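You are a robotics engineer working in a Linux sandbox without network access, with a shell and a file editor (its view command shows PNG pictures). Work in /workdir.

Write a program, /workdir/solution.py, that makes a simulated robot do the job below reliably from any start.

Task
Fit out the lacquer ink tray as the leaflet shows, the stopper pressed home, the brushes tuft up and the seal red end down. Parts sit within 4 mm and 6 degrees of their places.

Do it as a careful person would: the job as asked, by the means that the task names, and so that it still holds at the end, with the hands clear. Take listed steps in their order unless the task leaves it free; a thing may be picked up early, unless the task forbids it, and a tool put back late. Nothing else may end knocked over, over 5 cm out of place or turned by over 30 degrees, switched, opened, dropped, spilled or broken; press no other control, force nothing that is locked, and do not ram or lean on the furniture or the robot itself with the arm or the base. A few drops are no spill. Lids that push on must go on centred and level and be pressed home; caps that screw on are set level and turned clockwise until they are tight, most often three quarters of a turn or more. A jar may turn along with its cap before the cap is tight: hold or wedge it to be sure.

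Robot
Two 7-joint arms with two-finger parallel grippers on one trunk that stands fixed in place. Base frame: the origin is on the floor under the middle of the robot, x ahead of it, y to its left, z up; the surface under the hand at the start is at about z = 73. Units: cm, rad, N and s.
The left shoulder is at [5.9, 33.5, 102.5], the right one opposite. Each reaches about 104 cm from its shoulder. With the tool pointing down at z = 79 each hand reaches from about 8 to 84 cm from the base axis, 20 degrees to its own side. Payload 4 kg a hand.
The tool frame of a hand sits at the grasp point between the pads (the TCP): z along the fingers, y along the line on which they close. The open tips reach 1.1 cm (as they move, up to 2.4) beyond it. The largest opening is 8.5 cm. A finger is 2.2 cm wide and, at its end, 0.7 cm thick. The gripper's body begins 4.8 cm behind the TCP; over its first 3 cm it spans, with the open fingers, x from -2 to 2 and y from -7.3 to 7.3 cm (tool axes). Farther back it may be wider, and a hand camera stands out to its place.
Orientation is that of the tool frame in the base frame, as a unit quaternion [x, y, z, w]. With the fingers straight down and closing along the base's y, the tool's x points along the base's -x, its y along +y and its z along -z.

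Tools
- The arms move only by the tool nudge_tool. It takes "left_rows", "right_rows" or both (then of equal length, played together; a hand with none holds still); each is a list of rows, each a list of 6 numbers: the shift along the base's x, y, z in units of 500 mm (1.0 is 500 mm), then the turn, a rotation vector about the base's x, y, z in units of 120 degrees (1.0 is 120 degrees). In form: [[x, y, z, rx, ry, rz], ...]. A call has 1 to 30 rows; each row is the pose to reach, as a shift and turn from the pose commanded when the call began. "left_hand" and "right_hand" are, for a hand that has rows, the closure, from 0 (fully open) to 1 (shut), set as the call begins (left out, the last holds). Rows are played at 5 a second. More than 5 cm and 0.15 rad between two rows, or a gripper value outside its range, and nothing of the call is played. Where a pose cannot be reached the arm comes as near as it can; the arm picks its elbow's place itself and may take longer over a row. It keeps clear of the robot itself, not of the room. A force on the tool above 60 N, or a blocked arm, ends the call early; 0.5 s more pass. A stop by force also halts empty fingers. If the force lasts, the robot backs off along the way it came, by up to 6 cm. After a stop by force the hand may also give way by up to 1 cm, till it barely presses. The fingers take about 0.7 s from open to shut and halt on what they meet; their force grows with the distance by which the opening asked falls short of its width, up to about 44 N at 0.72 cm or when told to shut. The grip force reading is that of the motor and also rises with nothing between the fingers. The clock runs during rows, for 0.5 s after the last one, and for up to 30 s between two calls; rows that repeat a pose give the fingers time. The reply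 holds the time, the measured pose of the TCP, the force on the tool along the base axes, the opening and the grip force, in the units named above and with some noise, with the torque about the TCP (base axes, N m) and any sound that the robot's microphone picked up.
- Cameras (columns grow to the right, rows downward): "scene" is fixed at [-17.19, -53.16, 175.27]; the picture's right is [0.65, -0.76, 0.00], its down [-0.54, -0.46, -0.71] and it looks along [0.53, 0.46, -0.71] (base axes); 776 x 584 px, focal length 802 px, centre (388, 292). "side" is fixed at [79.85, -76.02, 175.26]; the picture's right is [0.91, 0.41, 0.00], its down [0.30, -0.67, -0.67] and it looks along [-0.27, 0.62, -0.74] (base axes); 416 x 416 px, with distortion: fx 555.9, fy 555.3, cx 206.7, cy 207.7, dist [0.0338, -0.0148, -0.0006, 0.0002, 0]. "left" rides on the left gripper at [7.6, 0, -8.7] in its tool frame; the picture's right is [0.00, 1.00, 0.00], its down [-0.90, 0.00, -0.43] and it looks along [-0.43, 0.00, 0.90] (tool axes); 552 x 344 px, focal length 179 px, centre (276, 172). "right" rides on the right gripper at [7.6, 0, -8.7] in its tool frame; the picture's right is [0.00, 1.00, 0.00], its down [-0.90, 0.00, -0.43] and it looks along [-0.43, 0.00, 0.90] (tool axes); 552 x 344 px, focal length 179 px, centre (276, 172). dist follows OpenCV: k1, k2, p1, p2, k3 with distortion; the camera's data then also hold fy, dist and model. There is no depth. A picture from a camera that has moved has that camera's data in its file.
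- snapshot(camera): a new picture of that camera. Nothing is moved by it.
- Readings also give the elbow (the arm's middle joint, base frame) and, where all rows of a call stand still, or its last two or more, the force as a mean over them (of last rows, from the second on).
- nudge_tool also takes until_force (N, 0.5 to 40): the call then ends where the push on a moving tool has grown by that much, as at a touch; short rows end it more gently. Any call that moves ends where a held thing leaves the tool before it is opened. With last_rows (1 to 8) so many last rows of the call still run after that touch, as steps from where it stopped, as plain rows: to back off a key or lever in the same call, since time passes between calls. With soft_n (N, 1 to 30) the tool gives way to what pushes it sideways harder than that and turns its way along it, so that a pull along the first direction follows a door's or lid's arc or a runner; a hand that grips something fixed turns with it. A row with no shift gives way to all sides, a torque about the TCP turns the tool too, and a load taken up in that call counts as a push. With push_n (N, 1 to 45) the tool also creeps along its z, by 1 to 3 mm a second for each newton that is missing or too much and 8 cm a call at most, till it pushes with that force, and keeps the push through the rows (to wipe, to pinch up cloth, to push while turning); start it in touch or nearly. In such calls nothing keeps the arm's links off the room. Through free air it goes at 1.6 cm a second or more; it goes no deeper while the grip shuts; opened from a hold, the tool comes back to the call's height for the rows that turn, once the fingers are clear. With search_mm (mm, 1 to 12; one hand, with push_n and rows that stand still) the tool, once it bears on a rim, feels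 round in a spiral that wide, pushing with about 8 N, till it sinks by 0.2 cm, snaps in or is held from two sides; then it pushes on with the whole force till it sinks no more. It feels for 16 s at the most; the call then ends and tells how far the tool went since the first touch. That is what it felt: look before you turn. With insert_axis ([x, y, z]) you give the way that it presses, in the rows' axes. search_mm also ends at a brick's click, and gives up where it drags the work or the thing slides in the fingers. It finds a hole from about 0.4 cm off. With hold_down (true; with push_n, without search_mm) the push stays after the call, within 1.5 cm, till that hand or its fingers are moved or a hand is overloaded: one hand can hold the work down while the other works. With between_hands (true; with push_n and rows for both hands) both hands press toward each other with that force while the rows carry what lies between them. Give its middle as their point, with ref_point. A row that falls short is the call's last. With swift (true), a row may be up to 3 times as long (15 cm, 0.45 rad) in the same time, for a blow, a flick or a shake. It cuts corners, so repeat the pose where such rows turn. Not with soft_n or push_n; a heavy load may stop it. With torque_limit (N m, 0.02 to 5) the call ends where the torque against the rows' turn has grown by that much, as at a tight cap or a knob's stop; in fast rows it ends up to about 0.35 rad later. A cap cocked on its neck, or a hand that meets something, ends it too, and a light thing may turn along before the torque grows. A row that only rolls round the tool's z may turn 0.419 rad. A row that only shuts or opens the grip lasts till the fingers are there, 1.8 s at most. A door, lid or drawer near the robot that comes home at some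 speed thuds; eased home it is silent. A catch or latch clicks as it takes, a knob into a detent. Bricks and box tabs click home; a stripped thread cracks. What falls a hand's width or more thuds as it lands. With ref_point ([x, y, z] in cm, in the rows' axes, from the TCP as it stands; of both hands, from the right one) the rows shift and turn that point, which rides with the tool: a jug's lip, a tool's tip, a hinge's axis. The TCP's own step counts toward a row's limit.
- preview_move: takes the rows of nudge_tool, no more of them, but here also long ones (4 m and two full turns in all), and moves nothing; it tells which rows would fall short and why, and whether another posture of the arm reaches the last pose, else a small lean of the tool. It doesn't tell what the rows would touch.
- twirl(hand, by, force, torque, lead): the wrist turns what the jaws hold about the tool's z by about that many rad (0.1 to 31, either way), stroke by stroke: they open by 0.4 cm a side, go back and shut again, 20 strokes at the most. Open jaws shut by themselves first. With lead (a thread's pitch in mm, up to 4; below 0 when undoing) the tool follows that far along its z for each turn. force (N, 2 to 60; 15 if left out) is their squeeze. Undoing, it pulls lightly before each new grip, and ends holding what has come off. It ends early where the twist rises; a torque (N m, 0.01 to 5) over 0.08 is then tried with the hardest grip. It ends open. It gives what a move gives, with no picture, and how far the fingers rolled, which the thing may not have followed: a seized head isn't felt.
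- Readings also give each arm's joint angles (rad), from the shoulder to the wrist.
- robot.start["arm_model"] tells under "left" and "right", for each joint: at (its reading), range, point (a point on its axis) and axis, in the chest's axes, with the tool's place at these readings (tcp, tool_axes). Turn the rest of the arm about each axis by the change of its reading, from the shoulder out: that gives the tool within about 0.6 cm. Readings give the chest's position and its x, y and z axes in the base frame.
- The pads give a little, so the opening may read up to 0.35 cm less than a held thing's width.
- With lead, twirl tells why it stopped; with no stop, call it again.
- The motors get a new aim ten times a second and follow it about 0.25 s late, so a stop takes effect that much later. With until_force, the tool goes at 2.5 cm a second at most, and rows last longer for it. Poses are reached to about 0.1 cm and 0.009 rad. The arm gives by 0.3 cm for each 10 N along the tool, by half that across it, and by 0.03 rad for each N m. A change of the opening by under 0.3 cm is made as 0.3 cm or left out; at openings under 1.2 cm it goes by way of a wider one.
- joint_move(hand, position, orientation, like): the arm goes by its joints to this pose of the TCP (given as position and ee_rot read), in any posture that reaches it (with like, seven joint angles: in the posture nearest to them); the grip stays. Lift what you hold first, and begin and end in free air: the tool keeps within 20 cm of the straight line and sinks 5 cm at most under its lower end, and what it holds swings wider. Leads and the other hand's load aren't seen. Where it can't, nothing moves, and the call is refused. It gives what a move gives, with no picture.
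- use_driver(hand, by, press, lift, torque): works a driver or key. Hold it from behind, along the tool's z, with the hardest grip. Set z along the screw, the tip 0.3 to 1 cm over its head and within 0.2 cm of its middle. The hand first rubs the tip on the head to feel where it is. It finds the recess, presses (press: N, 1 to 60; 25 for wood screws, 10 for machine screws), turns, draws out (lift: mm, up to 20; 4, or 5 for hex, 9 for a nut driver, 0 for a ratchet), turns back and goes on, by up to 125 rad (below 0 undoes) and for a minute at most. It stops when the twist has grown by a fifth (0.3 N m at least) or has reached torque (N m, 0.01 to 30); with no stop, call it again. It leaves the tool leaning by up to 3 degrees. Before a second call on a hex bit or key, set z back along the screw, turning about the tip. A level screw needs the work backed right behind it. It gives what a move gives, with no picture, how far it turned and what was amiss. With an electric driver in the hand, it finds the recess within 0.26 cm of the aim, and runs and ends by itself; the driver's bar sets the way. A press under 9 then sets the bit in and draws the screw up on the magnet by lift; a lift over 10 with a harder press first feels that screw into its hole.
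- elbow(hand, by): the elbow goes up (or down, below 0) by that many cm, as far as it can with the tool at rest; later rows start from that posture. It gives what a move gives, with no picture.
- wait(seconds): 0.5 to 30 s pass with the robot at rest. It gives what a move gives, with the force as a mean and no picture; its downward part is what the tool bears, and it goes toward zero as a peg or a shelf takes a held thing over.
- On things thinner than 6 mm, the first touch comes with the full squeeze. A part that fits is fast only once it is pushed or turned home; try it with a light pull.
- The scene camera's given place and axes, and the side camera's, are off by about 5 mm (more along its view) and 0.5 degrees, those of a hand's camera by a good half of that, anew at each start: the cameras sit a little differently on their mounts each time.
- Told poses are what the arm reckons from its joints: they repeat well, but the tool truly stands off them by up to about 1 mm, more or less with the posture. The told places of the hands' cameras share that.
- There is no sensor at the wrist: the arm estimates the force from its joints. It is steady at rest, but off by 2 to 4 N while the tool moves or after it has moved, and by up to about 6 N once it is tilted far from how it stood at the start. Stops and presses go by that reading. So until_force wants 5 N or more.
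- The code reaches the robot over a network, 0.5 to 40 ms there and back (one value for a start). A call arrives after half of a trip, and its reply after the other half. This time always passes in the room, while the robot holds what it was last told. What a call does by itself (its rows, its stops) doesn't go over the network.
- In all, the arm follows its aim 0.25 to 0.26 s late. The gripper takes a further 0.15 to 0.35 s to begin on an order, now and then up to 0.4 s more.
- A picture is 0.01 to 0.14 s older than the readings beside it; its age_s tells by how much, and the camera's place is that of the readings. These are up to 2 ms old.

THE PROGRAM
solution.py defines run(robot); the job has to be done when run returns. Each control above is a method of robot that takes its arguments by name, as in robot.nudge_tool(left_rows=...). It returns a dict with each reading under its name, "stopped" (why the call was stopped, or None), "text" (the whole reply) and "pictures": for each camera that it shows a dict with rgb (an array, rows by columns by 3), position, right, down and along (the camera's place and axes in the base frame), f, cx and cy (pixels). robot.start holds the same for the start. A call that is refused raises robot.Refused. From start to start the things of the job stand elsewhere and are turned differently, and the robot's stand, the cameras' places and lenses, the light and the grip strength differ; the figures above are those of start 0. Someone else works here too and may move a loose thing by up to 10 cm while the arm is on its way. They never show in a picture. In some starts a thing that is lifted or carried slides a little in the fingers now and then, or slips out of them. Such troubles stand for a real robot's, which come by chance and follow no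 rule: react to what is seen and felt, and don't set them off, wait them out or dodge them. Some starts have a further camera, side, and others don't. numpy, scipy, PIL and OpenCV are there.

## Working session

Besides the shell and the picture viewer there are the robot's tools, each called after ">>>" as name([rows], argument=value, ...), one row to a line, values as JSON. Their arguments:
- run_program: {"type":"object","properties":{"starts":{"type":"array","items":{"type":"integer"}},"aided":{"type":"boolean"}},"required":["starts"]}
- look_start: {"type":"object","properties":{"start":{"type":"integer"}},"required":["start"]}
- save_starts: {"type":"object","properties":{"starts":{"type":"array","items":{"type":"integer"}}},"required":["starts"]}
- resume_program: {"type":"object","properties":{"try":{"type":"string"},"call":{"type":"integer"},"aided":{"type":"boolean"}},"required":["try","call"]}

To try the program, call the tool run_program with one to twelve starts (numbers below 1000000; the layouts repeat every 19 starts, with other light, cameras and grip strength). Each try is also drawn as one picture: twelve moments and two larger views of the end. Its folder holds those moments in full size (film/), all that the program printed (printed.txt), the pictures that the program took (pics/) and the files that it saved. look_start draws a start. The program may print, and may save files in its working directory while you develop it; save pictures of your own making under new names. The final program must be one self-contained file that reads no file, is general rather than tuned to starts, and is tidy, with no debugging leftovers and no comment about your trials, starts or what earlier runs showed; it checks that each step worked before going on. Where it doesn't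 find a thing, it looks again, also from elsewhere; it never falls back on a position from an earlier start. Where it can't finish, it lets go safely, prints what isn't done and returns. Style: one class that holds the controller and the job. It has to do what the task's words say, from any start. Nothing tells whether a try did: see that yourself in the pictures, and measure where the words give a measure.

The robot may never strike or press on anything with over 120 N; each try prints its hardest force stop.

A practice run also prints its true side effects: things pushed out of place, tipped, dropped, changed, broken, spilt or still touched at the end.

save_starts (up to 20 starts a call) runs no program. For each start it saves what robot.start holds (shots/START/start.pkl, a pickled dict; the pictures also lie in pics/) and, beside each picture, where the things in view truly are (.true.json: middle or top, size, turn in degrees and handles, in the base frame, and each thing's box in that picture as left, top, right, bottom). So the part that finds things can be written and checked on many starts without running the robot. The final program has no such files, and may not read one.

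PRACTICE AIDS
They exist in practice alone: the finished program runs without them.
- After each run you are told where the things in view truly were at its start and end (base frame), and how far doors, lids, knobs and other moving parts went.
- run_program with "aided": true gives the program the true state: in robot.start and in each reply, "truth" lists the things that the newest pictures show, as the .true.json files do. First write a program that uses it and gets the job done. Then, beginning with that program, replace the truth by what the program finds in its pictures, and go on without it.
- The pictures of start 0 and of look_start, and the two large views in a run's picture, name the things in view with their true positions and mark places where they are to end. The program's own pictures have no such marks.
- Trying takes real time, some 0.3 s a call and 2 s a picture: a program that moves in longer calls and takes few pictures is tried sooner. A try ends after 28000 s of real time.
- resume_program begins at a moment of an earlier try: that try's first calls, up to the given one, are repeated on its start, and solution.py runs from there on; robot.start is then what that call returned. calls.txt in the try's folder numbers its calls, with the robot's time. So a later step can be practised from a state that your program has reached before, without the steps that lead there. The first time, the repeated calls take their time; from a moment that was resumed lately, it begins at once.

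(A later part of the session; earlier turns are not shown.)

```bash
cd /workdir && cat src/c_vision.py
```

```text
# ------------------------------------------------------------------------------------- seeing

DARK, EDGE_NOISE, EDGE_CONTRAST = 0.12, 0.06, 0.07


def view_of(picture):
    """A picture with its camera, its colours and the strength of its edges in each direction."""
    pose = shift(*picture["position"])
    pose[:3, :3] = Rotation.from_matrix(np.array([picture[key] for key in ("right", "down", "along")]).T).as_matrix()
    image = cv2.GaussianBlur(np.float32(picture["rgb"]) / 255, (0, 0), 0.6)
    colours = cv2.transform(np.log(cv2.GaussianBlur(image, (0, 0), 0.6) + 0.04),
                            np.array([[1 / 3, 1 / 3, 1 / 3], [1, -1, 0], [0, 1, -1]]))
    x, y = (cv2.Sobel(np.log(image + DARK), -1, k, 1 - k) / 8 for k in (1, 0))
    return SimpleNamespace(pose=pose, focal=picture["f"], shape=image.shape[:2],
                           centre=np.array([picture["cx"], picture["cy"]]) - 0.5, image=image, colours=colours,
                           tensor=np.dstack([(x * x).sum(2), (y * y).sum(2), (x * y).sum(2)]), features=None, layers={})


def project(view, points, pose=np.eye(4)):
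    """The pixels of these points, and their depths."""
    local = carry(np.float32(inverse(view.pose) @ pose), np.float32(points))
    depth = np.maximum(local[..., 2], 0.05)
    return view.centre + view.focal * local[..., :2] / depth[..., None], depth


def render(view, solids):
    """The depth and the material that the view would show, at half its resolution."""
    size = np.array(view.shape[::-1]) // 2
    depth, material = np.full(size[::-1], 999.0, np.float32), np.zeros(size[::-1], np.uint8)
    for solid in solids:
        pixels, depths = project(view, solid.corners)
        low = np.clip(np.floor(pixels.min(0) / 2), 0, size).astype(int)
        high = np.clip(np.ceil(pixels.max(0) / 2) + 1, 0, size).astype(int)
        if depths.max() < 0.1 or (high <= low).any():
            continue
        window = np.s_[low[1]:high[1], low[0]:high[0]]
        rows, columns = 2 * np.mgrid[window] + 0.5
        rays = np.stack([columns - view.centre[0], rows - view.centre[1], np.full(rows.shape, view.focal)], -1)
        reach = strike(solid, view.pose[:3, 3], rays.reshape(-1, 3) @ view.pose[:3, :3].T / view.focal)[0]
        nearer = reach.reshape(rows.shape) < depth[window]
        depth[window][nearer] = reach[nearer.ravel()]
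        material[window][nearer] = MATERIALS.index(solid.material)
    return depth, material


def sample(image, pixels, blend=cv2.INTER_LINEAR):
    """The picture's values between its pixels."""
    flat = pixels.reshape(-1, pixels.shape[-2], 2).astype(np.float32)
    values = cv2.remap(image, flat, None, blend, borderMode=cv2.BORDER_REPLICATE)
    return values.reshape(pixels.shape[:-1] + image.shape[2:])


def outline(model, pose, eye):
    """Which of the model's edge points show from this place as a border, a fold or a change of colour."""
    eye = carry(inverse(pose), eye)
    points = model.edges.points
    rays = points - eye
    distance = np.linalg.norm(rays, axis=1)
    across = unit(np.cross(rays, model.edges.along))
    rays = unit(np.vstack([rays, rays + 0.012 * across, rays - 0.012 * across]))
    reach, normal, material = np.full(len(rays), 1e3), np.zeros_like(rays), np.zeros(len(rays), int)
    for solid in model.solids:
        met, face = strike(solid, eye, rays)
        nearer = met < reach
        reach[nearer], normal[nearer] = met[nearer], solid.normals[face[nearer]]
        material[nearer] = MATERIALS.index(solid.material)
    reach, normal, material = (np.split(values, 3) for values in (reach, normal, material))
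    border = (np.maximum(*reach[1:]) > distance + 0.4) & (abs(reach[1] - reach[2]) > 0.4)
    return (reach[0] > distance - 0.05) & (border | (material[1] != material[2]) | ((normal[1] * normal[2]).sum(1) < 0.8) & (reach[1] < 1e3))


def unhidden(cover, pixels, depths):
    """Whether the points lie in the picture and before all else that it shows."""
    return depths < sample(cover, pixels / 2 - 0.25, cv2.INTER_NEAREST)


def edge_terms(sight, model, pose, reach):
    """Looks across each edge of the model for the edge in the picture.

    Returns rows of: the edge point, how its pixel moves with it, the way to the edge found and its weight.
    """
    view = sight.view
    shown = outline(model, pose, view.pose[:3, 3])
    points, along = carry(pose, model.edges.points[shown]), model.edges.along[shown] @ pose[:3, :3].T
    pixels, depths = project(view, points)
    free = unhidden(sight.cover, pixels, depths)
    if not free.any():
        return np.zeros((0, 8))
    points, pixels, depths = points[free], pixels[free], depths[free]
    run = (project(view, points + 0.01 * along[free])[0] - pixels) * 100 * model.edges.length[shown][free, None]
    tangent = unit(run)
    normal = tangent[:, ::-1] * (1, -1)
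    offsets = np.arange(-reach - 1, reach + 1.1, 0.5)
    lines = pixels[:, None] + offsets[:, None] * normal[:, None]
    profile = sum(sample(view.image, lines + side * tangent[:, None]) for side in (-1, 0, 1)) / 3
    slope = np.linalg.norm(profile[:, 2:] - profile[:, :-2], axis=2)
    before, here, after = slope[:, :-2], slope[:, 1:-1], slope[:, 2:]
    contrast = here / (profile[:, 2:-2].mean(2) + DARK) * (here >= before) * (here > after)
    pick = np.arange(len(points)), (np.sqrt(contrast) * np.exp(-(offsets[2:-2] / reach) ** 2)).argmax(1)
    way = offsets[2:-2][pick[1]] + 0.25 * (after - before)[pick] / np.maximum((2 * here - before - after)[pick], 1e-6)
    weight = contrast[pick] ** 2 / (contrast[pick] ** 2 + EDGE_NOISE ** 2) * np.minimum(np.linalg.norm(run, axis=1) / 3, 1.0)
    lean = ((pixels - view.centre) * normal).sum(1, keepdims=True) / view.focal
    gradient = np.c_[normal, -lean] @ view.pose[:3, :3].T * (view.focal / depths[:, None])
    return np.c_[points, gradient, np.clip(way, -reach, reach), weight]


def robust_step(matrix, offsets, weights, stiffness, strain, scale):
    """The step that explains the offsets, outliers aside, against springs to the expected pose."""
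    step = np.zeros(matrix.shape[1])
    for _ in range(4):
        weight = weights / (1 + ((offsets - matrix @ step) / scale) ** 2) ** 2
        information = matrix.T @ (matrix * weight[:, None]) + stiffness
        step = np.linalg.solve(information, matrix.T @ (weight * offsets) - stiffness @ strain)
    return step


def springs(spread, axes=np.eye(3)):
    """The stiffness for a pose known to within these spreads (cm and degrees) along these axes."""
    frame = np.kron(np.eye(2), axes)
    return frame @ np.diag((np.asarray(spread, float) * np.repeat([1.0, np.pi / 180], 3)) ** -2) @ frame.T


def align(sights, model, pose, stiffness, reaches=(4, 3, 2, 2), expected=None, about=None):
    """The pose at which the model's edges lie on those of the pictures."""
    expected = pose if expected is None else expected
    middle = shift(*(model.middle if about is None else about))
    for reach in reaches:
        terms = np.vstack([edge_terms(sight, model, pose, reach) for sight in sights])
        centre = (pose @ middle)[:3, 3]
        strain = difference(expected @ middle, pose @ middle)
        levers = np.c_[terms[:, 3:6], np.cross(terms[:, :3] - centre, terms[:, 3:6])]
        pose = stepped(pose, robust_step(levers, terms[:, 6], terms[:, 7], stiffness, strain, reach / 2), centre)
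    return pose
```

```bash
cd /workdir && cat src/d_finder.py src/e_planner.py
```

```text
def likelihood(features, material):
    """The logarithm of how well each colour fits the material."""
    mean, spread = np.split(np.array(COLOURS[material]), 2)
    red, yellow = unit(mean[1:])
    whiten = np.array([[1, 0, 0], [0, red, yellow], [0, -yellow, red]]) / spread[:, None]
    scores = cv2.transform(features, np.c_[whiten, -whiten @ mean] / 2)
    return -3.5 * cv2.log(cv2.transform(scores * scores, np.ones((1, 4)))) - np.float32(np.log(spread.prod()))


def lighting(view, expected, usual):
    """The colour that the light gives the board at each pixel, told from the bare board and table nearby."""
    means = np.float32([colour[:3] for colour in COLOURS.values()])
    colours = view.colours[::4, ::4] - means[expected[::2, ::2]] + means[1]
    field = np.broadcast_to(np.float32(usual), colours.shape)
    for tolerance, reach in ((2.0, 40), (1.0, 9)):
        misfit = (((colours - field) / (0.4, 0.04, 0.05) / tolerance) ** 2).sum(2, keepdims=True)
        weight = np.float32(np.isin(expected[::2, ::2, None], (1, 2)) / (1 + misfit) ** 2)
        sums = cv2.GaussianBlur(np.dstack([weight * (colours - field), weight]), (0, 0), reach)
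        field = field + sums[..., :3] / (sums[..., 3:] + 0.04)
    return cv2.resize(field, view.shape[::-1])


def sight_of(view, layers, model, board_colour):
    """What a view tells about a model, given the rendered layers of everything else."""
    depths = np.stack([depth for depth, _ in layers])
    expected = np.take_along_axis(np.stack([material for _, material in layers]), depths.argmin(0)[None], 0)[0]
    cover = cv2.erode(depths.min(0), np.ones((3, 3))) + 0.3
    cover[[0, -1]] = cover[:, [0, -1]] = 0
    if view.features is None:
        view.features = view.colours - lighting(view, expected, board_colour) + np.float32(COLOURS["board"][:3])
        view.best = np.max([likelihood(view.features, material) for material in MATERIALS], 0)
    background = view.best - 2
    for index in np.unique(expected):
        region = cv2.resize(np.uint8(expected == index), view.shape[::-1], interpolation=cv2.INTER_NEAREST)
        region = cv2.dilate(region, np.ones((3, 3))) > 0
        known = likelihood(view.features[region][None], MATERIALS[index])[0] if index else view.best[region] - 0.5
        background[region] = np.maximum(background[region], known)
    evidence = {index: np.clip(likelihood(view.features, MATERIALS[index]) - background, -2, 2)
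                for index in np.unique(model.faces.materials)}
    return SimpleNamespace(view=view, cover=cover, evidence=evidence, expected=expected)


def exposed(model, pose, eye):
    """Which of the model's face points can be seen from this place."""
    eye = carry(inverse(pose), eye)
    rays = model.faces.points - eye
    shown = (rays * model.faces.normals).sum(1) < 0
    if len(model.solids) > 1:
        shown[shown] = np.min([strike(solid, eye, rays[shown])[0] for solid in model.solids], 0) > 0.995
    return shown


def witness(sight, model, pose):
    """The face and edge points that a view can tell about, for poses near this one."""
    eye = sight.view.pose[:3, 3]
    faces, edges = exposed(model, pose, eye), outline(model, pose, eye)
    return SimpleNamespace(sight=sight, weight=20 / max(np.linalg.norm(carry(pose, model.middle) - eye), 12),
                           points=model.faces.points[faces], normals=model.faces.normals[faces],
                           materials=model.faces.materials[faces], area=model.faces.area,
                           edges=model.edges.points[edges], runs=(model.edges.along * model.edges.length[:, None])[edges])


def support(witnesses, poses):
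    """For each pose: the colour evidence and its area, and the length of edges found and looked for."""
    totals = np.zeros((4, len(poses)))
    for each in witnesses:
        view, cover = each.sight.view, each.sight.cover
        if len(each.points):
            pixels, depths = project(view, each.points, poses)
            rays = unit(carry(inverse(poses), view.pose[:3, 3])[:, None] - each.points)
            area = each.weight * each.area * np.maximum((rays * each.normals).sum(-1), 0) * unhidden(cover, pixels, depths)
            for index in np.unique(each.materials):
                pick = each.materials == index
                totals[0] += (sample(each.sight.evidence[index], pixels[:, pick]) * area[:, pick]).sum(1)
            totals[1] += area.sum(1)
        if len(each.edges):
            pixels, depths = project(view, each.edges, poses)
            run = project(view, each.edges + 0.1 * each.runs, poses)[0] - pixels
            tensor, (x, y) = sample(view.tensor, pixels), np.moveaxis(unit(run), -1, 0)
            across = tensor[..., 0] * y * y + tensor[..., 1] * x * x - 2 * tensor[..., 2] * x * y
            along = tensor[..., 0] + tensor[..., 1] - across
            length = each.weight * np.linalg.norm(each.runs, axis=1) * unhidden(cover, pixels, depths)
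            totals[2] += (length * across / (across + 3 * along + EDGE_CONTRAST ** 2)).sum(1)
            totals[3] += length.sum(1)
    return totals


def merit(totals):
    return totals[0] + 1.5 * (totals[2] - 0.2 * totals[3])


def judge(sights, model, pose):
    return support([witness(sight, model, pose) for sight in sights], pose[None])[:, 0]


def quality(totals):
    """How well colours and edges bear a pose out, from about 0 for not at all to 1."""
    return (totals[0] / 2 + totals[2]) / (totals[1] + totals[3] + 1)


def clearest(sights, model, pose, count):
    """The sights that show most of the model."""
    def shown(sight):
        pixels, depths = project(sight.view, model.edges.points, pose)
        return (unhidden(sight.cover, pixels, depths) / depths).sum()

    return sorted(sights, key=shown, reverse=True)[:count]


def rested(model, poses, floors):
    """The poses raised or lowered until they bear on what is under them."""
    points = carry(poses, np.vstack([model.edges.points[::2], model.faces.points[::3]]))
    poses = poses.copy()
    poses[:, 2, 3] += np.clip(0, -headroom(floors[0], points), -headroom(floors[1], points))
    return poses


def leeway(model, distance):
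    """The shifts and turns (rad) that each move the model by about this distance."""
    arms = np.hypot(np.roll(model.size, 1), np.roll(model.size, 2)) / 2
    return np.r_[[distance] * 3, np.minimum(1.3 * distance / arms, 0.5 * distance)]


def polish(sights, model, pose, spread, floors=None, pivot=None, rounds=9):
    """Climbs to the pose that suits the pictures best, by ever narrower random trials."""
    random, root = np.random.default_rng(0), np.diag(spread)
    middle = shift(*model.middle) if pivot is None else pivot
    for count in range(rounds):
        if count % 3 == 0:
            witnesses = [witness(sight, model, pose) for sight in sights]
        steps = random.standard_normal((90, 6)) @ root.T
        steps[0] = 0
        trials = pose @ middle @ rigid(steps) @ inverse(middle)
        if floors is not None:
            trials = rested(model, trials, floors)
            steps[:, :3] = (inverse(pose @ middle) @ trials @ middle)[:, :3, 3]
        elite = steps[np.argsort(-merit(support(witnesses, trials)))[:14]]
        root = np.linalg.cholesky(0.7 * elite.T @ elite / len(elite) + 0.12 * root @ root.T)
        pose = pose @ middle @ rigid(elite.mean(0)) @ inverse(middle)
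    return pose


def laid(model, attitude):
    """The attitude moved so that the model lies on the origin."""
    return shift(*-carry(attitude, model.middle)[:2], -carry(attitude, model.corners)[:, 2].min()) @ attitude


def seeds(sights, model, attitudes, ground, area, count):
    """The likeliest places for a part that lies on the ground in one of these attitudes."""
    pitch = 0.4
    grid = np.stack(np.meshgrid(*(np.arange(low, high, pitch) for low, high in area), [0.0], indexing="ij"), -1)[:, :, 0]
    grid[..., 2] = heights(ground, grid)
    charts, scores = {}, []
    for attitude in attitudes:
        points = carry(attitude, model.faces.points - 0.1 * model.faces.normals)
        weights = np.clip(model.faces.normals @ attitude[2, :3] + 0.25, 0, 1)
        keys = np.c_[np.round(points[:, 2] / 1.2).astype(int), model.faces.materials]
        reach, total = int(np.abs(points[:, :2]).max() / pitch) + 1, 0
        for level, index in np.unique(keys[weights > 0], axis=0):
            if (level, index) not in charts:
                seen = [(sight, *project(sight.view, grid + (0, 0, 1.2 * level))) for sight in sights]
                charts[level, index] = np.float32(sum(
                    sample(sight.evidence[index], pixels) * unhidden(sight.cover, pixels, depths - 1) * 20 / np.maximum(depths, 12)
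                    for sight, pixels, depths in seen))
            kernel, pick = np.zeros((2 * reach + 1,) * 2, np.float32), (keys == (level, index)).all(1)
            np.add.at(kernel, tuple(np.round(points[pick, :2] / pitch).astype(int).T + reach), weights[pick])
            total = total + cv2.filter2D(charts[level, index], -1, kernel, borderType=cv2.BORDER_CONSTANT)
        scores.append(total - 0.6 * cv2.GaussianBlur(total, (0, 0), 1.5 / pitch))
    chosen, best, peaks = np.argmax(scores, 0), np.max(scores, 0), []
    best[abs(grid[..., 2] - TABLE_HEIGHT) > 10] = -np.inf
    for _ in range(count):
        peak = np.unravel_index(best.argmax(), best.shape)
        peaks.append(shift(*grid[peak]) @ attitudes[chosen[peak]])
        near = abs(carry(inverse(peaks[-1]), grid) - model.middle) < model.size / 2 + 1.0
        best[near.all(-1)] = -np.inf
    return peaks


def levelled(model, pose):
    """The pose turned about the model's middle into the nearest attitude in which it can lie."""
    ups = np.array([(attitude @ twin)[2, :3] for attitude in model.attitudes for twin in (np.eye(4), *model.twins)])
    if len(model.symmetries) > 4:
        bearing = np.degrees(np.arctan2(pose[2, 1], pose[2, 0]))
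        ups = carry(turn("z", bearing), np.c_[np.hypot(ups[:, 0], ups[:, 1]), 0 * ups[:, 2], ups[:, 2]])
    else:
        ups = carry(model.symmetries, ups).reshape(-1, 3)
    up = pose[:3, :3] @ ups[(ups @ pose[2, :3]).argmax()]
    lean = unit(np.cross(up, (0, 0, 1))) * np.arccos(min(up[2], 1.0))
    return stepped(pose, np.r_[0, 0, 0, lean], carry(pose, model.middle))


def squared(model, pose):
    """The pose of a round model spun about its axis so that its y is level; other poses stay as they are."""
    if len(model.symmetries) <= 4:
        return pose
    if pose[2, 2] > 0.999:
        return pose @ turn("z", -np.degrees(np.arctan2(pose[1, 0], pose[0, 0])))
    return pose @ turn("z", np.degrees(np.arctan2(pose[2, 1], pose[2, 0])))


def calibrate(sights, model, guess):
    """The pose of a level thing and the error of a camera's mount that best explain that camera's views."""
    stiffness = np.zeros((12, 12))
    stiffness[:6, :6], stiffness[6:, 6:] = springs([3, 3, 0.03, 0.01, 0.01, 3]), springs([0.3] * 6)
    scale, matrices, offsets = np.sqrt(springs([0.06, 0.06, 0.06, 0.3, 0.3, 0.12])), [], []
    for sight in sights:
        seen = polish([sight], model, guess, np.array([0.5, 0.5, 0.3, 0.01, 0.01, 0.01]))
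        seen = align([sight], model, seen, springs([0.5] * 3 + [1.0] * 3), (3, 2, 2))
        axes, arm = sight.view.pose[:3, :3], guess[:3, 3] - sight.view.pose[:3, 3]
        matrices.append(scale @ np.c_[np.eye(6), -np.block([[axes, np.cross(axes.T, arm).T], [0 * axes, axes]])])
        offsets.append(scale @ difference(guess, seen))
    step = robust_step(np.vstack(matrices), np.concatenate(offsets), 1.0, stiffness, np.zeros(12), 6.0)
    return stepped(guess, step[:6]), rigid(step[6:])


# ----------------------------------------------------------------------------------- planning

MAX_LEAN, FULL_GAP = 65.0, 8.52
ROW_UNITS = np.repeat([50.0, np.radians(120)], 3)


@functools.lru_cache(maxsize=None)
def gripper_points(gap):
    """Points on the pads' ends, on the whole fingers, and on the body of the gripper."""
    solids = gripper_solids(gap)
    pads = np.vstack([solid.corners for solid in solids[:2]])
    fingers = [solid.corners for solid in solids[:8]] + [edge_points([solid], 0.5).points for solid in solids[:6]]
    fingers += [edge_points([solid], 0.9).points for solid in solids[6:8]]
    body = [solid.corners for solid in solids[8:]] + [face_points(solids[6:], 1.3).points]
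    body = np.vstack(body)
    return np.float32(pads[pads[:, 2] > 0]), np.float32(np.vstack(fingers)), np.float32(body[body[:, 2] < -4.7])


def grasps_of(part, pinch):
    """Poses of the tool in the part's frame, by direction and by place, and how insecure each hold is."""
    low, high = np.array([(pinch.xs[k], 0.0, pinch.zs[k]) for k in (0, 1)])
    xs, zs = (np.linspace(a - 1.05, b + 1.05, 2 * round((b - a + 2.1) / 0.3) + 1) if b - a < 4
              else np.linspace(a, b, 17) for a, b in (pinch.xs, pinch.zs))
    places = np.array([(x, 0.0, z) for x in xs for z in zs])
    flips = (0, 180) if len(part.symmetries) % 2 else (0,)
    turns = np.array([turn("y", pitch) @ turn("z", flip) for pitch in range(0, 360, 15) for flip in flips])
    tools = rigid(np.c_[places, 0 * places]) @ turns[:, None] @ shift(z=1.1 - fingertip(pinch.width))
    contacts = np.clip(places, low, high)
    x, _, z = np.moveaxis((contacts - places) @ turns[:, :3, :3], -1, 0)
    bite = np.min([1.1 - abs(x), 1.1 - z, (1.8 - abs(x) - z) / np.sqrt(2)], 0)
    cost = 0.6 / np.maximum(bite, 0.1) ** 2 + part.heft * np.linalg.norm(carry(pinch.frame, contacts) - part.balance, axis=1)
    pad = tools[..., 2, :] @ np.c_[gripper_solids(pinch.width)[0].corners, np.ones(12)].T
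    cost[(bite < 0.35) | (pad.min(-1) < pinch.span[0]) | (pad.max(-1) > pinch.span[1])] = np.inf
    return pinch.frame @ tools, cost


def site_of(relief, solids):
    """The reliefs, with their margins, that the gripper must clear where these solids lie."""
    whole = relief_of(solids, relief)
    return SimpleNamespace(shut=widened(relief, 0.1), open=widened(whole, 0.1), body=widened(whole, 0.7),
                           near=widened(relief, 0.5), far=widened(relief, 1.5))


def fit_at(site, tools, width, allowance):
    """For each pose of the tool at a site: how cramped it is, the best opening, and how far it must stay up."""
    tools, options = np.float32(tools), []
    shut = carry(tools, gripper_points(width)[1])
    for slack, cost in ((1.6, 0.0), (0.7, 0.6)):
        gap = float(np.clip(width + slack, 1.4, FULL_GAP))
        fingers, body = (carry(tools, points) for points in gripper_points(gap)[1:])
        drop = np.max([0.12 - headroom(site.shut, shut), 0.12 - headroom(site.open, fingers),
                       0.6 - headroom(site.body, body), np.zeros(len(tools))], 0)
        cost += (0.8 * (headroom(site.near, fingers) + drop < 0) + 0.8 * (headroom(site.far, body) + drop < 1.2)
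                 + 0.5 * (drop > 0) + 2.5 * drop)
        options.append([np.where(drop > allowance, np.inf, cost), np.full(len(tools), gap), drop])
    return np.where(options[0][0] <= options[1][0], *options)


def cheapest(own, ends, examine, limit):
    """The row of least cost and its best column at each end, or None if it costs more than the limit.

    The tables of the ends hold lower bounds; examine(end, rows, columns) gives what is still to be added.
    """
    checked = [np.zeros(table.shape, bool) for table in ends]
    for batch in itertools.count(20, 10):
        totals = own + sum(table.min(1) for table in ends)
        rows = np.argsort(totals)[:batch]
        rows = rows[totals[rows] < limit]
        if not len(rows):
            return None
        columns = [table[rows].argmin(1) for table in ends]
        fresh = [~marks[rows, picks] for marks, picks in zip(checked, columns)]
        if not any(flags[0] for flags in fresh):
            return totals[rows[0]], rows[0], [picks[0] for picks in columns]
        for end, flags in enumerate(fresh):
            if flags.any():
                index = rows[flags], columns[end][flags]
                ends[end][index] += examine(end, *index)
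                checked[end][index] = True


def straight(start, end):
    """Closely spaced poses from one to another."""
    return stepped(start, np.linspace(0, 1, 400)[:, None] * difference(start, end))


def sweeps(start, end, home):
    """The ways from one pose to another, each with how much of a detour it is.

    They turn either way round: as the tool leans, or upright in between, or also drawn toward a home place.
    """
    shares = np.linspace(0, 1, 400)[:, None]
    relative = Rotation.from_matrix(end[:3, :3] @ start[:3, :3].T)
    yaw = 2 * np.arctan2(*relative.as_quat(canonical=True)[2:])
    swing = (Rotation.from_rotvec([0, 0, -yaw]) * relative).as_rotvec()
    shifts, bulge = shares * (end - start)[:3, 3], np.clip(4 * np.minimum(shares, 1 - shares), 0, 1)
    for total in (yaw, yaw - np.copysign(2 * np.pi, yaw)):
        turns = Rotation.from_rotvec(shares * (0, 0, total)) * Rotation.from_rotvec(shares * swing)
        axes = turns.apply(start[:3, 2])
        righting = unit(np.cross(axes, (0, 0, -1))) * np.arccos(np.clip(-axes[:, 2:], -1, 1))
        for righted, drawn in ((0, 0.0), (0, 0.4), (1, 0.0), (1, 0.4)):
            steps = np.c_[shifts + drawn * bulge * (home - start[:3, 3] - shifts) * (1, 1, 0),
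                          (Rotation.from_rotvec(righted * bulge * righting) * turns).as_rotvec()]
            yield stepped(start, steps), righted, drawn + 0.05 * abs(total)


def paced(poses, pace):
    """Rows along closely spaced poses, at most the pace apart, and closer at both ends."""
    turns = Rotation.from_matrix(poses[:, :3, :3])
    lengths = np.maximum(np.linalg.norm(np.diff(poses[:, :3, 3], axis=0), axis=1) / pace,
                         (turns[1:] * turns[:-1].inv()).magnitude() / 0.12).cumsum()
    middles = np.arange(int(lengths[-1] + 3) if lengths[-1] > 0.5 else 1) + 0.5
    marks = np.minimum(np.minimum(middles, middles[::-1]) / 2, 1).cumsum()
    return list(poses[1:][np.searchsorted(lengths, lengths[-1] * marks[:-1] / marks[-1])]) + [poses[-1]]
```

```bash
cd /workdir && sed -n 1,360p src/f_job.py
```

```text
# ------------------------------------------------------------------------------------- the job

STEPS = ["short divider", "long divider", "inkstone", "rest", "pot", "dropper", "lid", "stopper", "ink stick",
         "stand", "bamboo brush", "black brush", "red brush", "seal"]
PRESSES = {"lid": 25.0, "stopper": 45.0}
FOUND, SEEN, HOST_SEEN = 0.5, 0.35, 0.25
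HOVER, LOOK_GAP = 3.0, 5.0
PROBES = [(0.0, 0.0), (0.001, 0.0), (0.1, 0.0), (-0.1, 0.0), (0.0, 0.1), (0.0, -0.1), (0.2, 0.0), (-0.2, 0.0),
          (0.1, 0.1), (-0.1, -0.1), (0.1, -0.1), (-0.1, 0.1)]


class InkTrayJob:
    """Drives the robot, keeps track of where everything is, and works through the leaflet.

    A step that goes wrong raises RuntimeError; the hand then lets go safely and the step begins anew.
    """

    def __init__(self, robot):
        self.robot, self.reading = robot, robot.start
        self.parts = kit()
        self.cameras = {hand: inverse(self.tool(hand)) @ view_of(robot.start["pictures"][hand]).pose for hand in SIDE}
        self.board_colours = {hand: np.array(BOARD_COLOUR) for hand in SIDE}
        self.views, self.survey_views, self.count = [], [], 0
        self.poses, self.since, self.missing, self.done = {}, {}, set(), []
        self.board, self.fixed = None, [box((-50.0, 150.0), (-100.0, 100.0), (0.0, TABLE_HEIGHT + BOARD), "board")]
        self.ground = self.base = relief_of(self.fixed)
        self.hand, self.held, self.width, self.grasp, self.hold = "right", None, None, None, None

    # ---- moving

    def tool(self, hand=None):
        hand = hand or self.hand
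        pose = shift(*self.reading[f"{hand}_position"])
        pose[:3, :3] = Rotation.from_quat(self.reading[f"{hand}_ee_rot"]).as_matrix()
        return pose

    def gap(self):
        return self.reading[f"{self.hand}_finger_gap"]

    def command(self, control, **arguments):
        """Calls a control of the robot and makes sure that a held part is still there."""
        try:
            self.reading = getattr(self.robot, control)(**arguments)
        except self.robot.Refused as refusal:
            raise RuntimeError(f"the robot refused a move: {refusal}") from refusal
        if self.held:
            self.poses[self.held] = self.tool() @ self.hold
            if self.gap() < self.width - 0.35 or "left the tool" in (self.reading["stopped"] or ""):
                self.missing.add(self.held)
                self.held = None
                raise RuntimeError("it slipped from the fingers")

    def play(self, poses, gap=None, **options):
        """Takes the working hand through these poses. Returns whether something stopped it."""
        if gap is not None:
            options[f"{self.hand}_hand"] = float(np.clip(1 - gap / FULL_GAP, 0, 1))
        origin = self.tool()
        while len(poses):
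            steps = np.array([difference(origin, pose) for pose in poses[:30]])
            count = int(np.cumprod(np.linalg.norm(steps[:, 3:], axis=1) < 2.8).sum())
            self.command("nudge_tool", **{f"{self.hand}_rows": (steps[:count] / ROW_UNITS).tolist()}, **options)
            if self.reading["stopped"]:
                return True
            origin, poses = poses[count - 1], poses[count:]
        return False

    def glide(self, goal, pace=1.5, **options):
        """Moves the tool straight to a pose. Returns whether something stopped it."""
        return self.play(paced(straight(self.tool(), goal), pace), **options)

    def trim(self, goal):
        """Moves the tool to a nearby pose as exactly as the arm can."""
        for _ in range(4):
            if (abs(difference(self.tool(), goal)) < (0.02, 0.02, 0.06, 0.005, 0.005, 0.003)).all():
                break
            self.glide(goal)

    def grip(self, gap):
        self.play([self.tool()] * 2, gap)

    def travel(self, goal, gap=None):
        """Brings the tool to a pose: straight up, across above all things, and straight down."""
        start, joints = self.tool(), np.array(self.reading[f"{self.hand}_joint angles"])
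        routes, relief = [], widened(self.relief(), 1.2)
        for poses, righted, detour in sweeps(start, goal, np.array([45.0, 20.0 * SIDE[self.hand], 0.0])):
            poses[:, 2, 3] = self.safe_heights(relief, poses, max(self.gap(), gap or 0))
            angles, cost = postures(self.hand, poses[np.r_[0:400:14, -1]])
            smooth = abs(np.diff(angles, axis=0)).max() < 0.9 and abs(angles[0, 6] - joints[6]) < 2.0
            routes.append((cost[1:-1].max() + detour + righted * (3.0 if self.held else 0.3) if smooth else np.inf, poses))
        cost, poses = min(routes, key=lambda route: route[0])
        pace = 3.5 if self.held else 4.5
        if start[2, 3] < poses[0, 2, 3] - 0.3:
            self.glide(poses[0], pace)
        if cost < np.inf:
            rows = paced(poses, pace)
            if goal[2, 3] < poses[-1, 2, 3] - 0.3:
                rows += [poses[-1], *paced(straight(poses[-1], goal), 2.5)]
            if self.play(rows[:-1] + [goal], gap):
                self.glide(shift(z=3.0) @ self.tool())
        if not self.reached(goal):
            self.swing_to(goal, gap)

    def swing_to(self, goal, gap):
        """Goes to a pose by the arm's joints, as high as the arm reaches, where rows do not lead there."""
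        def raised(pose):
            poses = stepped(pose, np.arange(max(104.0 - pose[2, 3], 0.0), -1.0, -1.0)[:, None] * (0, 0, 1, 0, 0, 0))
            return poses[np.isfinite(postures(self.hand, poses)[1]).argmax()]

        self.glide(raised(self.tool()), 3.5)
        self.command("joint_move", hand=self.hand, position=raised(goal)[:3, 3].tolist(),
                     orientation=Rotation.from_matrix(goal[:3, :3]).as_quat().tolist(),
                     like=postures(self.hand, goal)[0].tolist())
        if self.glide(goal, 2.5, gap=gap) or not self.reached(goal):
            raise RuntimeError("the arm does not get there")

    def reached(self, goal):
        return (abs(difference(self.tool(), goal)) < np.repeat([0.5, 0.04], 3)).all()

    def safe_heights(self, relief, poses, gap):
        """The heights at which the tool and its load can pass through these poses: rising early, sinking late."""
        points = np.vstack(gripper_points(round(gap, 1))[1:])
        if self.held:
            points = np.vstack([points, carry(self.hold, self.parts[self.held].edges.points[::3])])
        some = np.r_[0:len(poses):6, len(poses) - 1]
        needed = poses[some, 2, 3] - headroom(relief, carry(np.float32(poses[some]), points)) + 1.2
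        way = np.r_[0, np.linalg.norm(np.diff(poses[:, :2, 3], axis=0), axis=1).cumsum()]
        ramps = needed - 0.6 * np.maximum(abs(way[:, None] - way[some]) - 6.0, 0)
        return np.maximum(ramps.max(1), poses[:, 2, 3])

    def use(self, hand):
        """Makes this hand the working one, with the other out of its way."""
        if hand != self.hand:
            self.park()
            self.hand = hand

    def park(self):
        self.visit(upright(38.0, 45.0 * SIDE[self.hand], 102.0), spread=180)

    def visit(self, goal, gap=None, spread=30):
        """Travels to a pose, turned by up to the spread or leaning forward where that suits the arm."""
        turns = np.array([(yaw, lean) for yaw in range(-spread, spread + 1, 10) for lean in (0, 10, 20, 30)])
        goals = np.array([stepped(goal, difference(np.eye(4), turn("y", -lean) @ turn("z", yaw))) for yaw, lean in turns])
        self.travel(goals[(self.discomfort(self.hand, goals) + ((turns / (spread, 30)) ** 2).sum(1) / 2).argmin()], gap)

    def discomfort(self, hand, tools):
        """How awkward each pose of the tool is for this arm, coming from where it stands."""
        lean = np.degrees(np.arccos(np.clip(-tools[..., 2, 2], -1, 1)))
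        wrists = tools[..., :3, 3] - WRIST * tools[..., :3, 2]
        usable = ((lean < MAX_LEAN) & (np.minimum(tools[..., 1, 3] * SIDE[hand], wrists[..., 1] * SIDE[hand]) > -22)
                  & (np.hypot(wrists[..., 0], wrists[..., 1]) > 26))
        result = np.full(lean.shape, np.inf)
        if usable.any():
            angles, cost = postures(hand, tools[usable])
            travel = 0.1 * abs(angles[:, 6] - self.reading[f"{hand}_joint angles"][6]) + 0.4 * (hand != self.hand)
            result[usable] = cost + travel + 0.5 * (lean[usable] / 45) ** 2
        return result

    # ---- knowing what is where

    def look(self):
        """Takes a picture with the working hand's camera."""
        reply = self.robot.snapshot(camera=self.hand)
        view = view_of(reply["pictures"][self.hand])
        self.reading = reply
        view.hand, view.gap, view.tool, view.number = self.hand, self.gap(), self.tool(), self.count
        view.pose = view.tool @ self.cameras[self.hand]
        self.count += 1
        if self.held:
            self.poses[self.held], self.since[self.held] = view.tool @ self.hold, view.number
        else:
            self.views = self.views[-9:] + [view]
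        return view

    def lay_board(self, pose):
        """Notes the board's pose, and the heights of all that is fixed."""
        self.board, self.fixed = pose, placed(pose, ground_solids() + fixture_solids())
        self.ground = relief_of(self.fixed + placed(pose, [CLUTTER]))
        self.base = relief_of(placed(pose, ground_solids() + [RACK_BASE]))

    def put(self, name, pose):
        """Notes a thing's pose; what is seated in it goes along."""
        for other in self.done:
            if self.parts[other].host == name:
                self.put(other, pose @ inverse(self.poses[name]) @ self.poses[other])
        self.poses[name] = pose

    def relief(self, without=None):
        return relief_of([solid for name, pose in self.poses.items() if name not in (without, self.held)
                          for solid in placed(pose, self.parts[name].solids)], self.ground)

    def floors(self, name):
        """The lowest and the highest surface on which the thing might lie."""
        if name == "tray":
            return self.base, self.base
        low = relief_of(placed(self.poses["tray"], self.parts["tray"].solids[:1]), self.base)
        return widened(low, -0.3), widened(self.relief(without=name), 0.2)

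    def sights(self, name, views):
        """What these views tell about one thing, with all others drawn where they are known to be."""
        sights = []
        for view in views:
            scene = {"gripper": (view.tool, gripper_solids(view.gap)[:9]), len(self.fixed): (np.eye(4), self.fixed)}
            scene.update({other: (pose, self.parts[other].solids) for other, pose in self.poses.items()
                          if other != name and self.since[other] <= view.number})
            for key, (pose, solids) in scene.items():
                relative = inverse(view.pose) @ pose
                if key not in view.layers or not np.allclose(view.layers[key][0], relative, atol=(0.003, 0.003, 0.003, 0.08)):
                    view.layers[key] = relative, render(view, placed(pose, solids))
            sights.append(sight_of(view, [view.layers[key][1] for key in scene], self.parts[name],
                                   self.board_colours[view.hand]))
        return sights

    def recent(self, name):
        """The views taken since the thing last moved, the newest last."""
        views = {view.number: view for view in self.survey_views + self.views}
        return [views[number] for number in sorted(views) if number >= self.since.get(name, 0)]

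    def find(self, name, views, area):
        """Searches an area in these views for a thing. Returns its likeliest pose and how well that fits."""
        part, sights, floors = self.parts[name], self.sights(name, views), self.floors(name)
        trials = []
        for attitude in part.attitudes:
            spin = len(part.symmetries) > 4 and attitude[2, 2] > 0.9
            yaws = [0] if spin else np.arange(0, 360, 6 if part.size[:2].max() > 12 or attitude[2, 2] < 0.1 else 12)
            yaws = np.arange(-132, -45, 6) if name == "tray" else yaws
            trials += seeds(sights, part, [turn("z", yaw) @ laid(part, attitude) for yaw in yaws], floors[0], area,
                            3 if trials else 6)
        for count, rounds, keep in ((2, 3, 3), (3, 6, 1)):
            trials = [polish(clearest(sights, part, pose, count), part, pose, leeway(part, 2 / rounds), floors, rounds=rounds)
                      for pose in trials]
            trials = sorted(trials, key=lambda pose: -merit(judge(clearest(sights, part, pose, 4), part, pose)))[:keep]
        return self.settle(name, clearest(sights, part, trials[0], 5), trials[0], floors)

    def settle(self, name, sights, pose, floors):
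        """Fits a roughly known pose exactly, level on its support unless the pictures speak against that."""
        part = self.parts[name]
        free = align(sights, part, pose, springs([0.2] * 3 + [3] * 3), (3, 2, 2))
        level = levelled(part, free)
        gaps = [headroom(floor, carry(level, part.edges.points)) for floor in floors]
        level = align(sights, part, shift(z=-min(gaps, key=abs)) @ level, springs([0.3, 0.3, 0.03, 0.1, 0.1, 4]), (3, 2, 2))
        totals = [judge(sights, part, each) for each in (free, level)]
        choice = int(merit(totals[1]) > merit(totals[0]) - 0.04 * totals[0][1:4:2].sum())
        return (free, level)[choice], quality(totals[choice])

    def overlook(self, hand):
        """Looks down on this hand's half of the board from four places."""
        self.use(hand)
        views = []
        for u, v in ((28, 0), (28, 15), (12, 15), (10, 0)):
            self.visit(self.board @ upright(-SIDE[hand] * u, v, 24.0, 90), FULL_GAP)
            views.append(self.look())
        return views

    def find_tray(self):
        """Finds the tray from where the hands stand, or else from further places."""
        views = []
        for self.hand in SIDE:
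            views.append(self.look())
        for x, y in ((45, -12), (65, -5), (55, -30), (None, None)):
            pose, fit = self.find("tray", views, ((25, 85), (-35, 35)))
            if fit > SEEN:
                self.poses["tray"], self.since["tray"] = flat(pose, TABLE_HEIGHT + BOARD), 0
                return self.lay_board(self.poses["tray"])
            if x is not None:
                self.use("left")
                self.park()
                self.use("right")
                self.visit(upright(x, y, 102.0))
                views.append(self.look())
        raise RuntimeError("the tray is not to be seen")

    def correct_camera(self, views):
        """Learns the working camera's colours and true place from these and some closer views of the tray."""
        side, own = SIDE[self.hand], list(views)
        sights = self.sights("tray", views)
        self.board_colours[self.hand] = np.median(
            np.vstack([sight.view.colours[::2, ::2][sight.expected == 1] for sight in sights]), 0)
        for u, v, height, yaw, lean in ((0, 3, 11, 0, 0), (0, -2, 10, 0, 25), (3, 0, 11, 90, 0), (0, -3, 12, 170, 0)):
            self.visit(self.board @ upright(-side * u, v, height, 90 + side * yaw, lean))
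            own.append(self.look())
        for view in own:
            view.features = None
        pose, mount = calibrate(self.sights("tray", own[-5:]), self.parts["tray"], self.poses["tray"])
        self.cameras[self.hand] = self.cameras[self.hand] @ mount
        for view in own:
            view.pose = view.tool @ self.cameras[self.hand]
        self.poses["tray"] = pose
        self.survey_views += views + own[-1:]

    def survey(self):
        """Finds the tray, corrects both cameras on it, and finds all the parts."""
        self.find_tray()
        for hand in SIDE:
            self.correct_camera(self.overlook(hand))
        self.lay_board(self.poses["tray"])
        for name in list(self.parts)[1:]:
            self.poses[name], _ = self.find(name, self.survey_views, self.around(self.board @ shift(y=4.0), 24, 40))
            self.since[name] = 0

    @staticmethod
    def around(pose, depth, width):
        return (pose[0, 3] - depth, pose[0, 3] + depth), (pose[1, 3] - width, pose[1, 3] + width)

    def peek(self, name, distance=None, earlier=()):
        """Looks at a thing from a side that tells much about it, and differs from the earlier views."""
        part, relief = self.parts[name], self.relief(without=name)
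        target, face = carry(self.poses[name], part.middle), self.poses[name][:3, :3] @ part.face
        options = [(yaw, rise, lean, stretch) for yaw in range(0, 360, 15) for rise in (25, 40, 55, 70)
                   for lean in (0, 20, 40) if -30 < 65 - rise - lean < 16 for stretch in (1.0, 1.25, 1.6, 2.0, 2.6)]
        tools = np.array([upright(0, 0, 0, yaw, lean) for yaw, _, lean, _ in options])
        ways = np.array([-(turn("z", yaw) @ turn("y", rise))[:3, 0] for yaw, rise, _, _ in options])
        stretches = np.array(options)[:, 3]
        eyes = ways * stretches[:, None] * (distance or max(9.0, 0.75 * part.size.max()))
        tools[:, :3, 3] = target + eyes - carry(tools, self.cameras["left"][:3, 3])
        cost = 3 * np.log(stretches) - (4 * ways[:, 2] if distance else 3 * abs(ways @ face))
        cost += sum(2 * np.maximum(ways @ unit(view.pose[:3, 3] - target), 0) ** 6 for view in earlier)
        cost += 4 * (headroom(widened(relief, 0.3), target + np.linspace(0.1, 1, 30)[:, None] * eyes[:, None]) < 0)
        points = carry(np.float32(tools), np.vstack(gripper_points(LOOK_GAP)[1:]))
        cost[headroom(widened(self.relief(), 1.5), points) < (6.0 if distance else 1.5)] = np.inf
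        costs = np.array([cost + self.discomfort(hand, tools) for hand in SIDE])
        if costs.min() == np.inf:
            raise RuntimeError("no camera gets near it")
        hand, index = np.unravel_index(costs.argmin(), costs.shape)
        self.use(list(SIDE)[hand])
        self.travel(tools[index], LOOK_GAP)
        return self.look()

    def nearest(self, name, count):
        """The sights of the newest view and of the nearest other ones that were taken since a thing last moved."""
        *older, newest = self.recent(name)
        middle = carry(self.poses[name], self.parts[name].middle)
        older = [view for view in older if angle(middle - view.pose[:3, 3], view.pose[:3, 2]) < 42]
        older.sort(key=lambda view: np.linalg.norm(middle - view.pose[:3, 3]))
        return self.sights(name, [newest, *older[:count - 1]])

    def track(self, name):
        """Fits a thing anew with the newest view. Returns whether that still shows it in its place."""
        part, pose, floors, sights = self.parts[name], self.poses[name], self.floors(name), self.nearest(name, 3)
        seen = polish(sights[:1], part, pose, leeway(part, 0.4), floors, rounds=6)
        if quality(judge(sights[:1], part, seen)) < SEEN:
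            return False
        pose = max((polish(sights, part, each, leeway(part, 0.25), floors) for each in (pose, seen)),
                   key=lambda each: merit(judge(sights, part, each)))
        pose, _ = self.settle(name, sights, pose, floors)
        if quality(judge(sights[:1], part, pose)) < 0.75 * quality(judge(sights[:1], part, seen)):
            return False
        self.put(name, pose)
        return True

    def search(self, name):
        """Looks for a thing that is not where it was: first round that place, then all over the board."""
        self.since[name], part = self.count, self.parts[name]
        middle = carry(self.poses[name], part.middle)
        self.poses[name] = shift(*middle[:2], self.board[2, 3]) @ laid(part, part.attitudes[-1])
        first = self.peek(name, 22.0)
        pose, fit = self.find(name, [first, self.peek(name, 22.0, [first])], self.around(self.poses[name], 14, 14))
        if fit < FOUND:
            views = self.recent(name) + [view for hand in SIDE for view in self.overlook(hand)]
```

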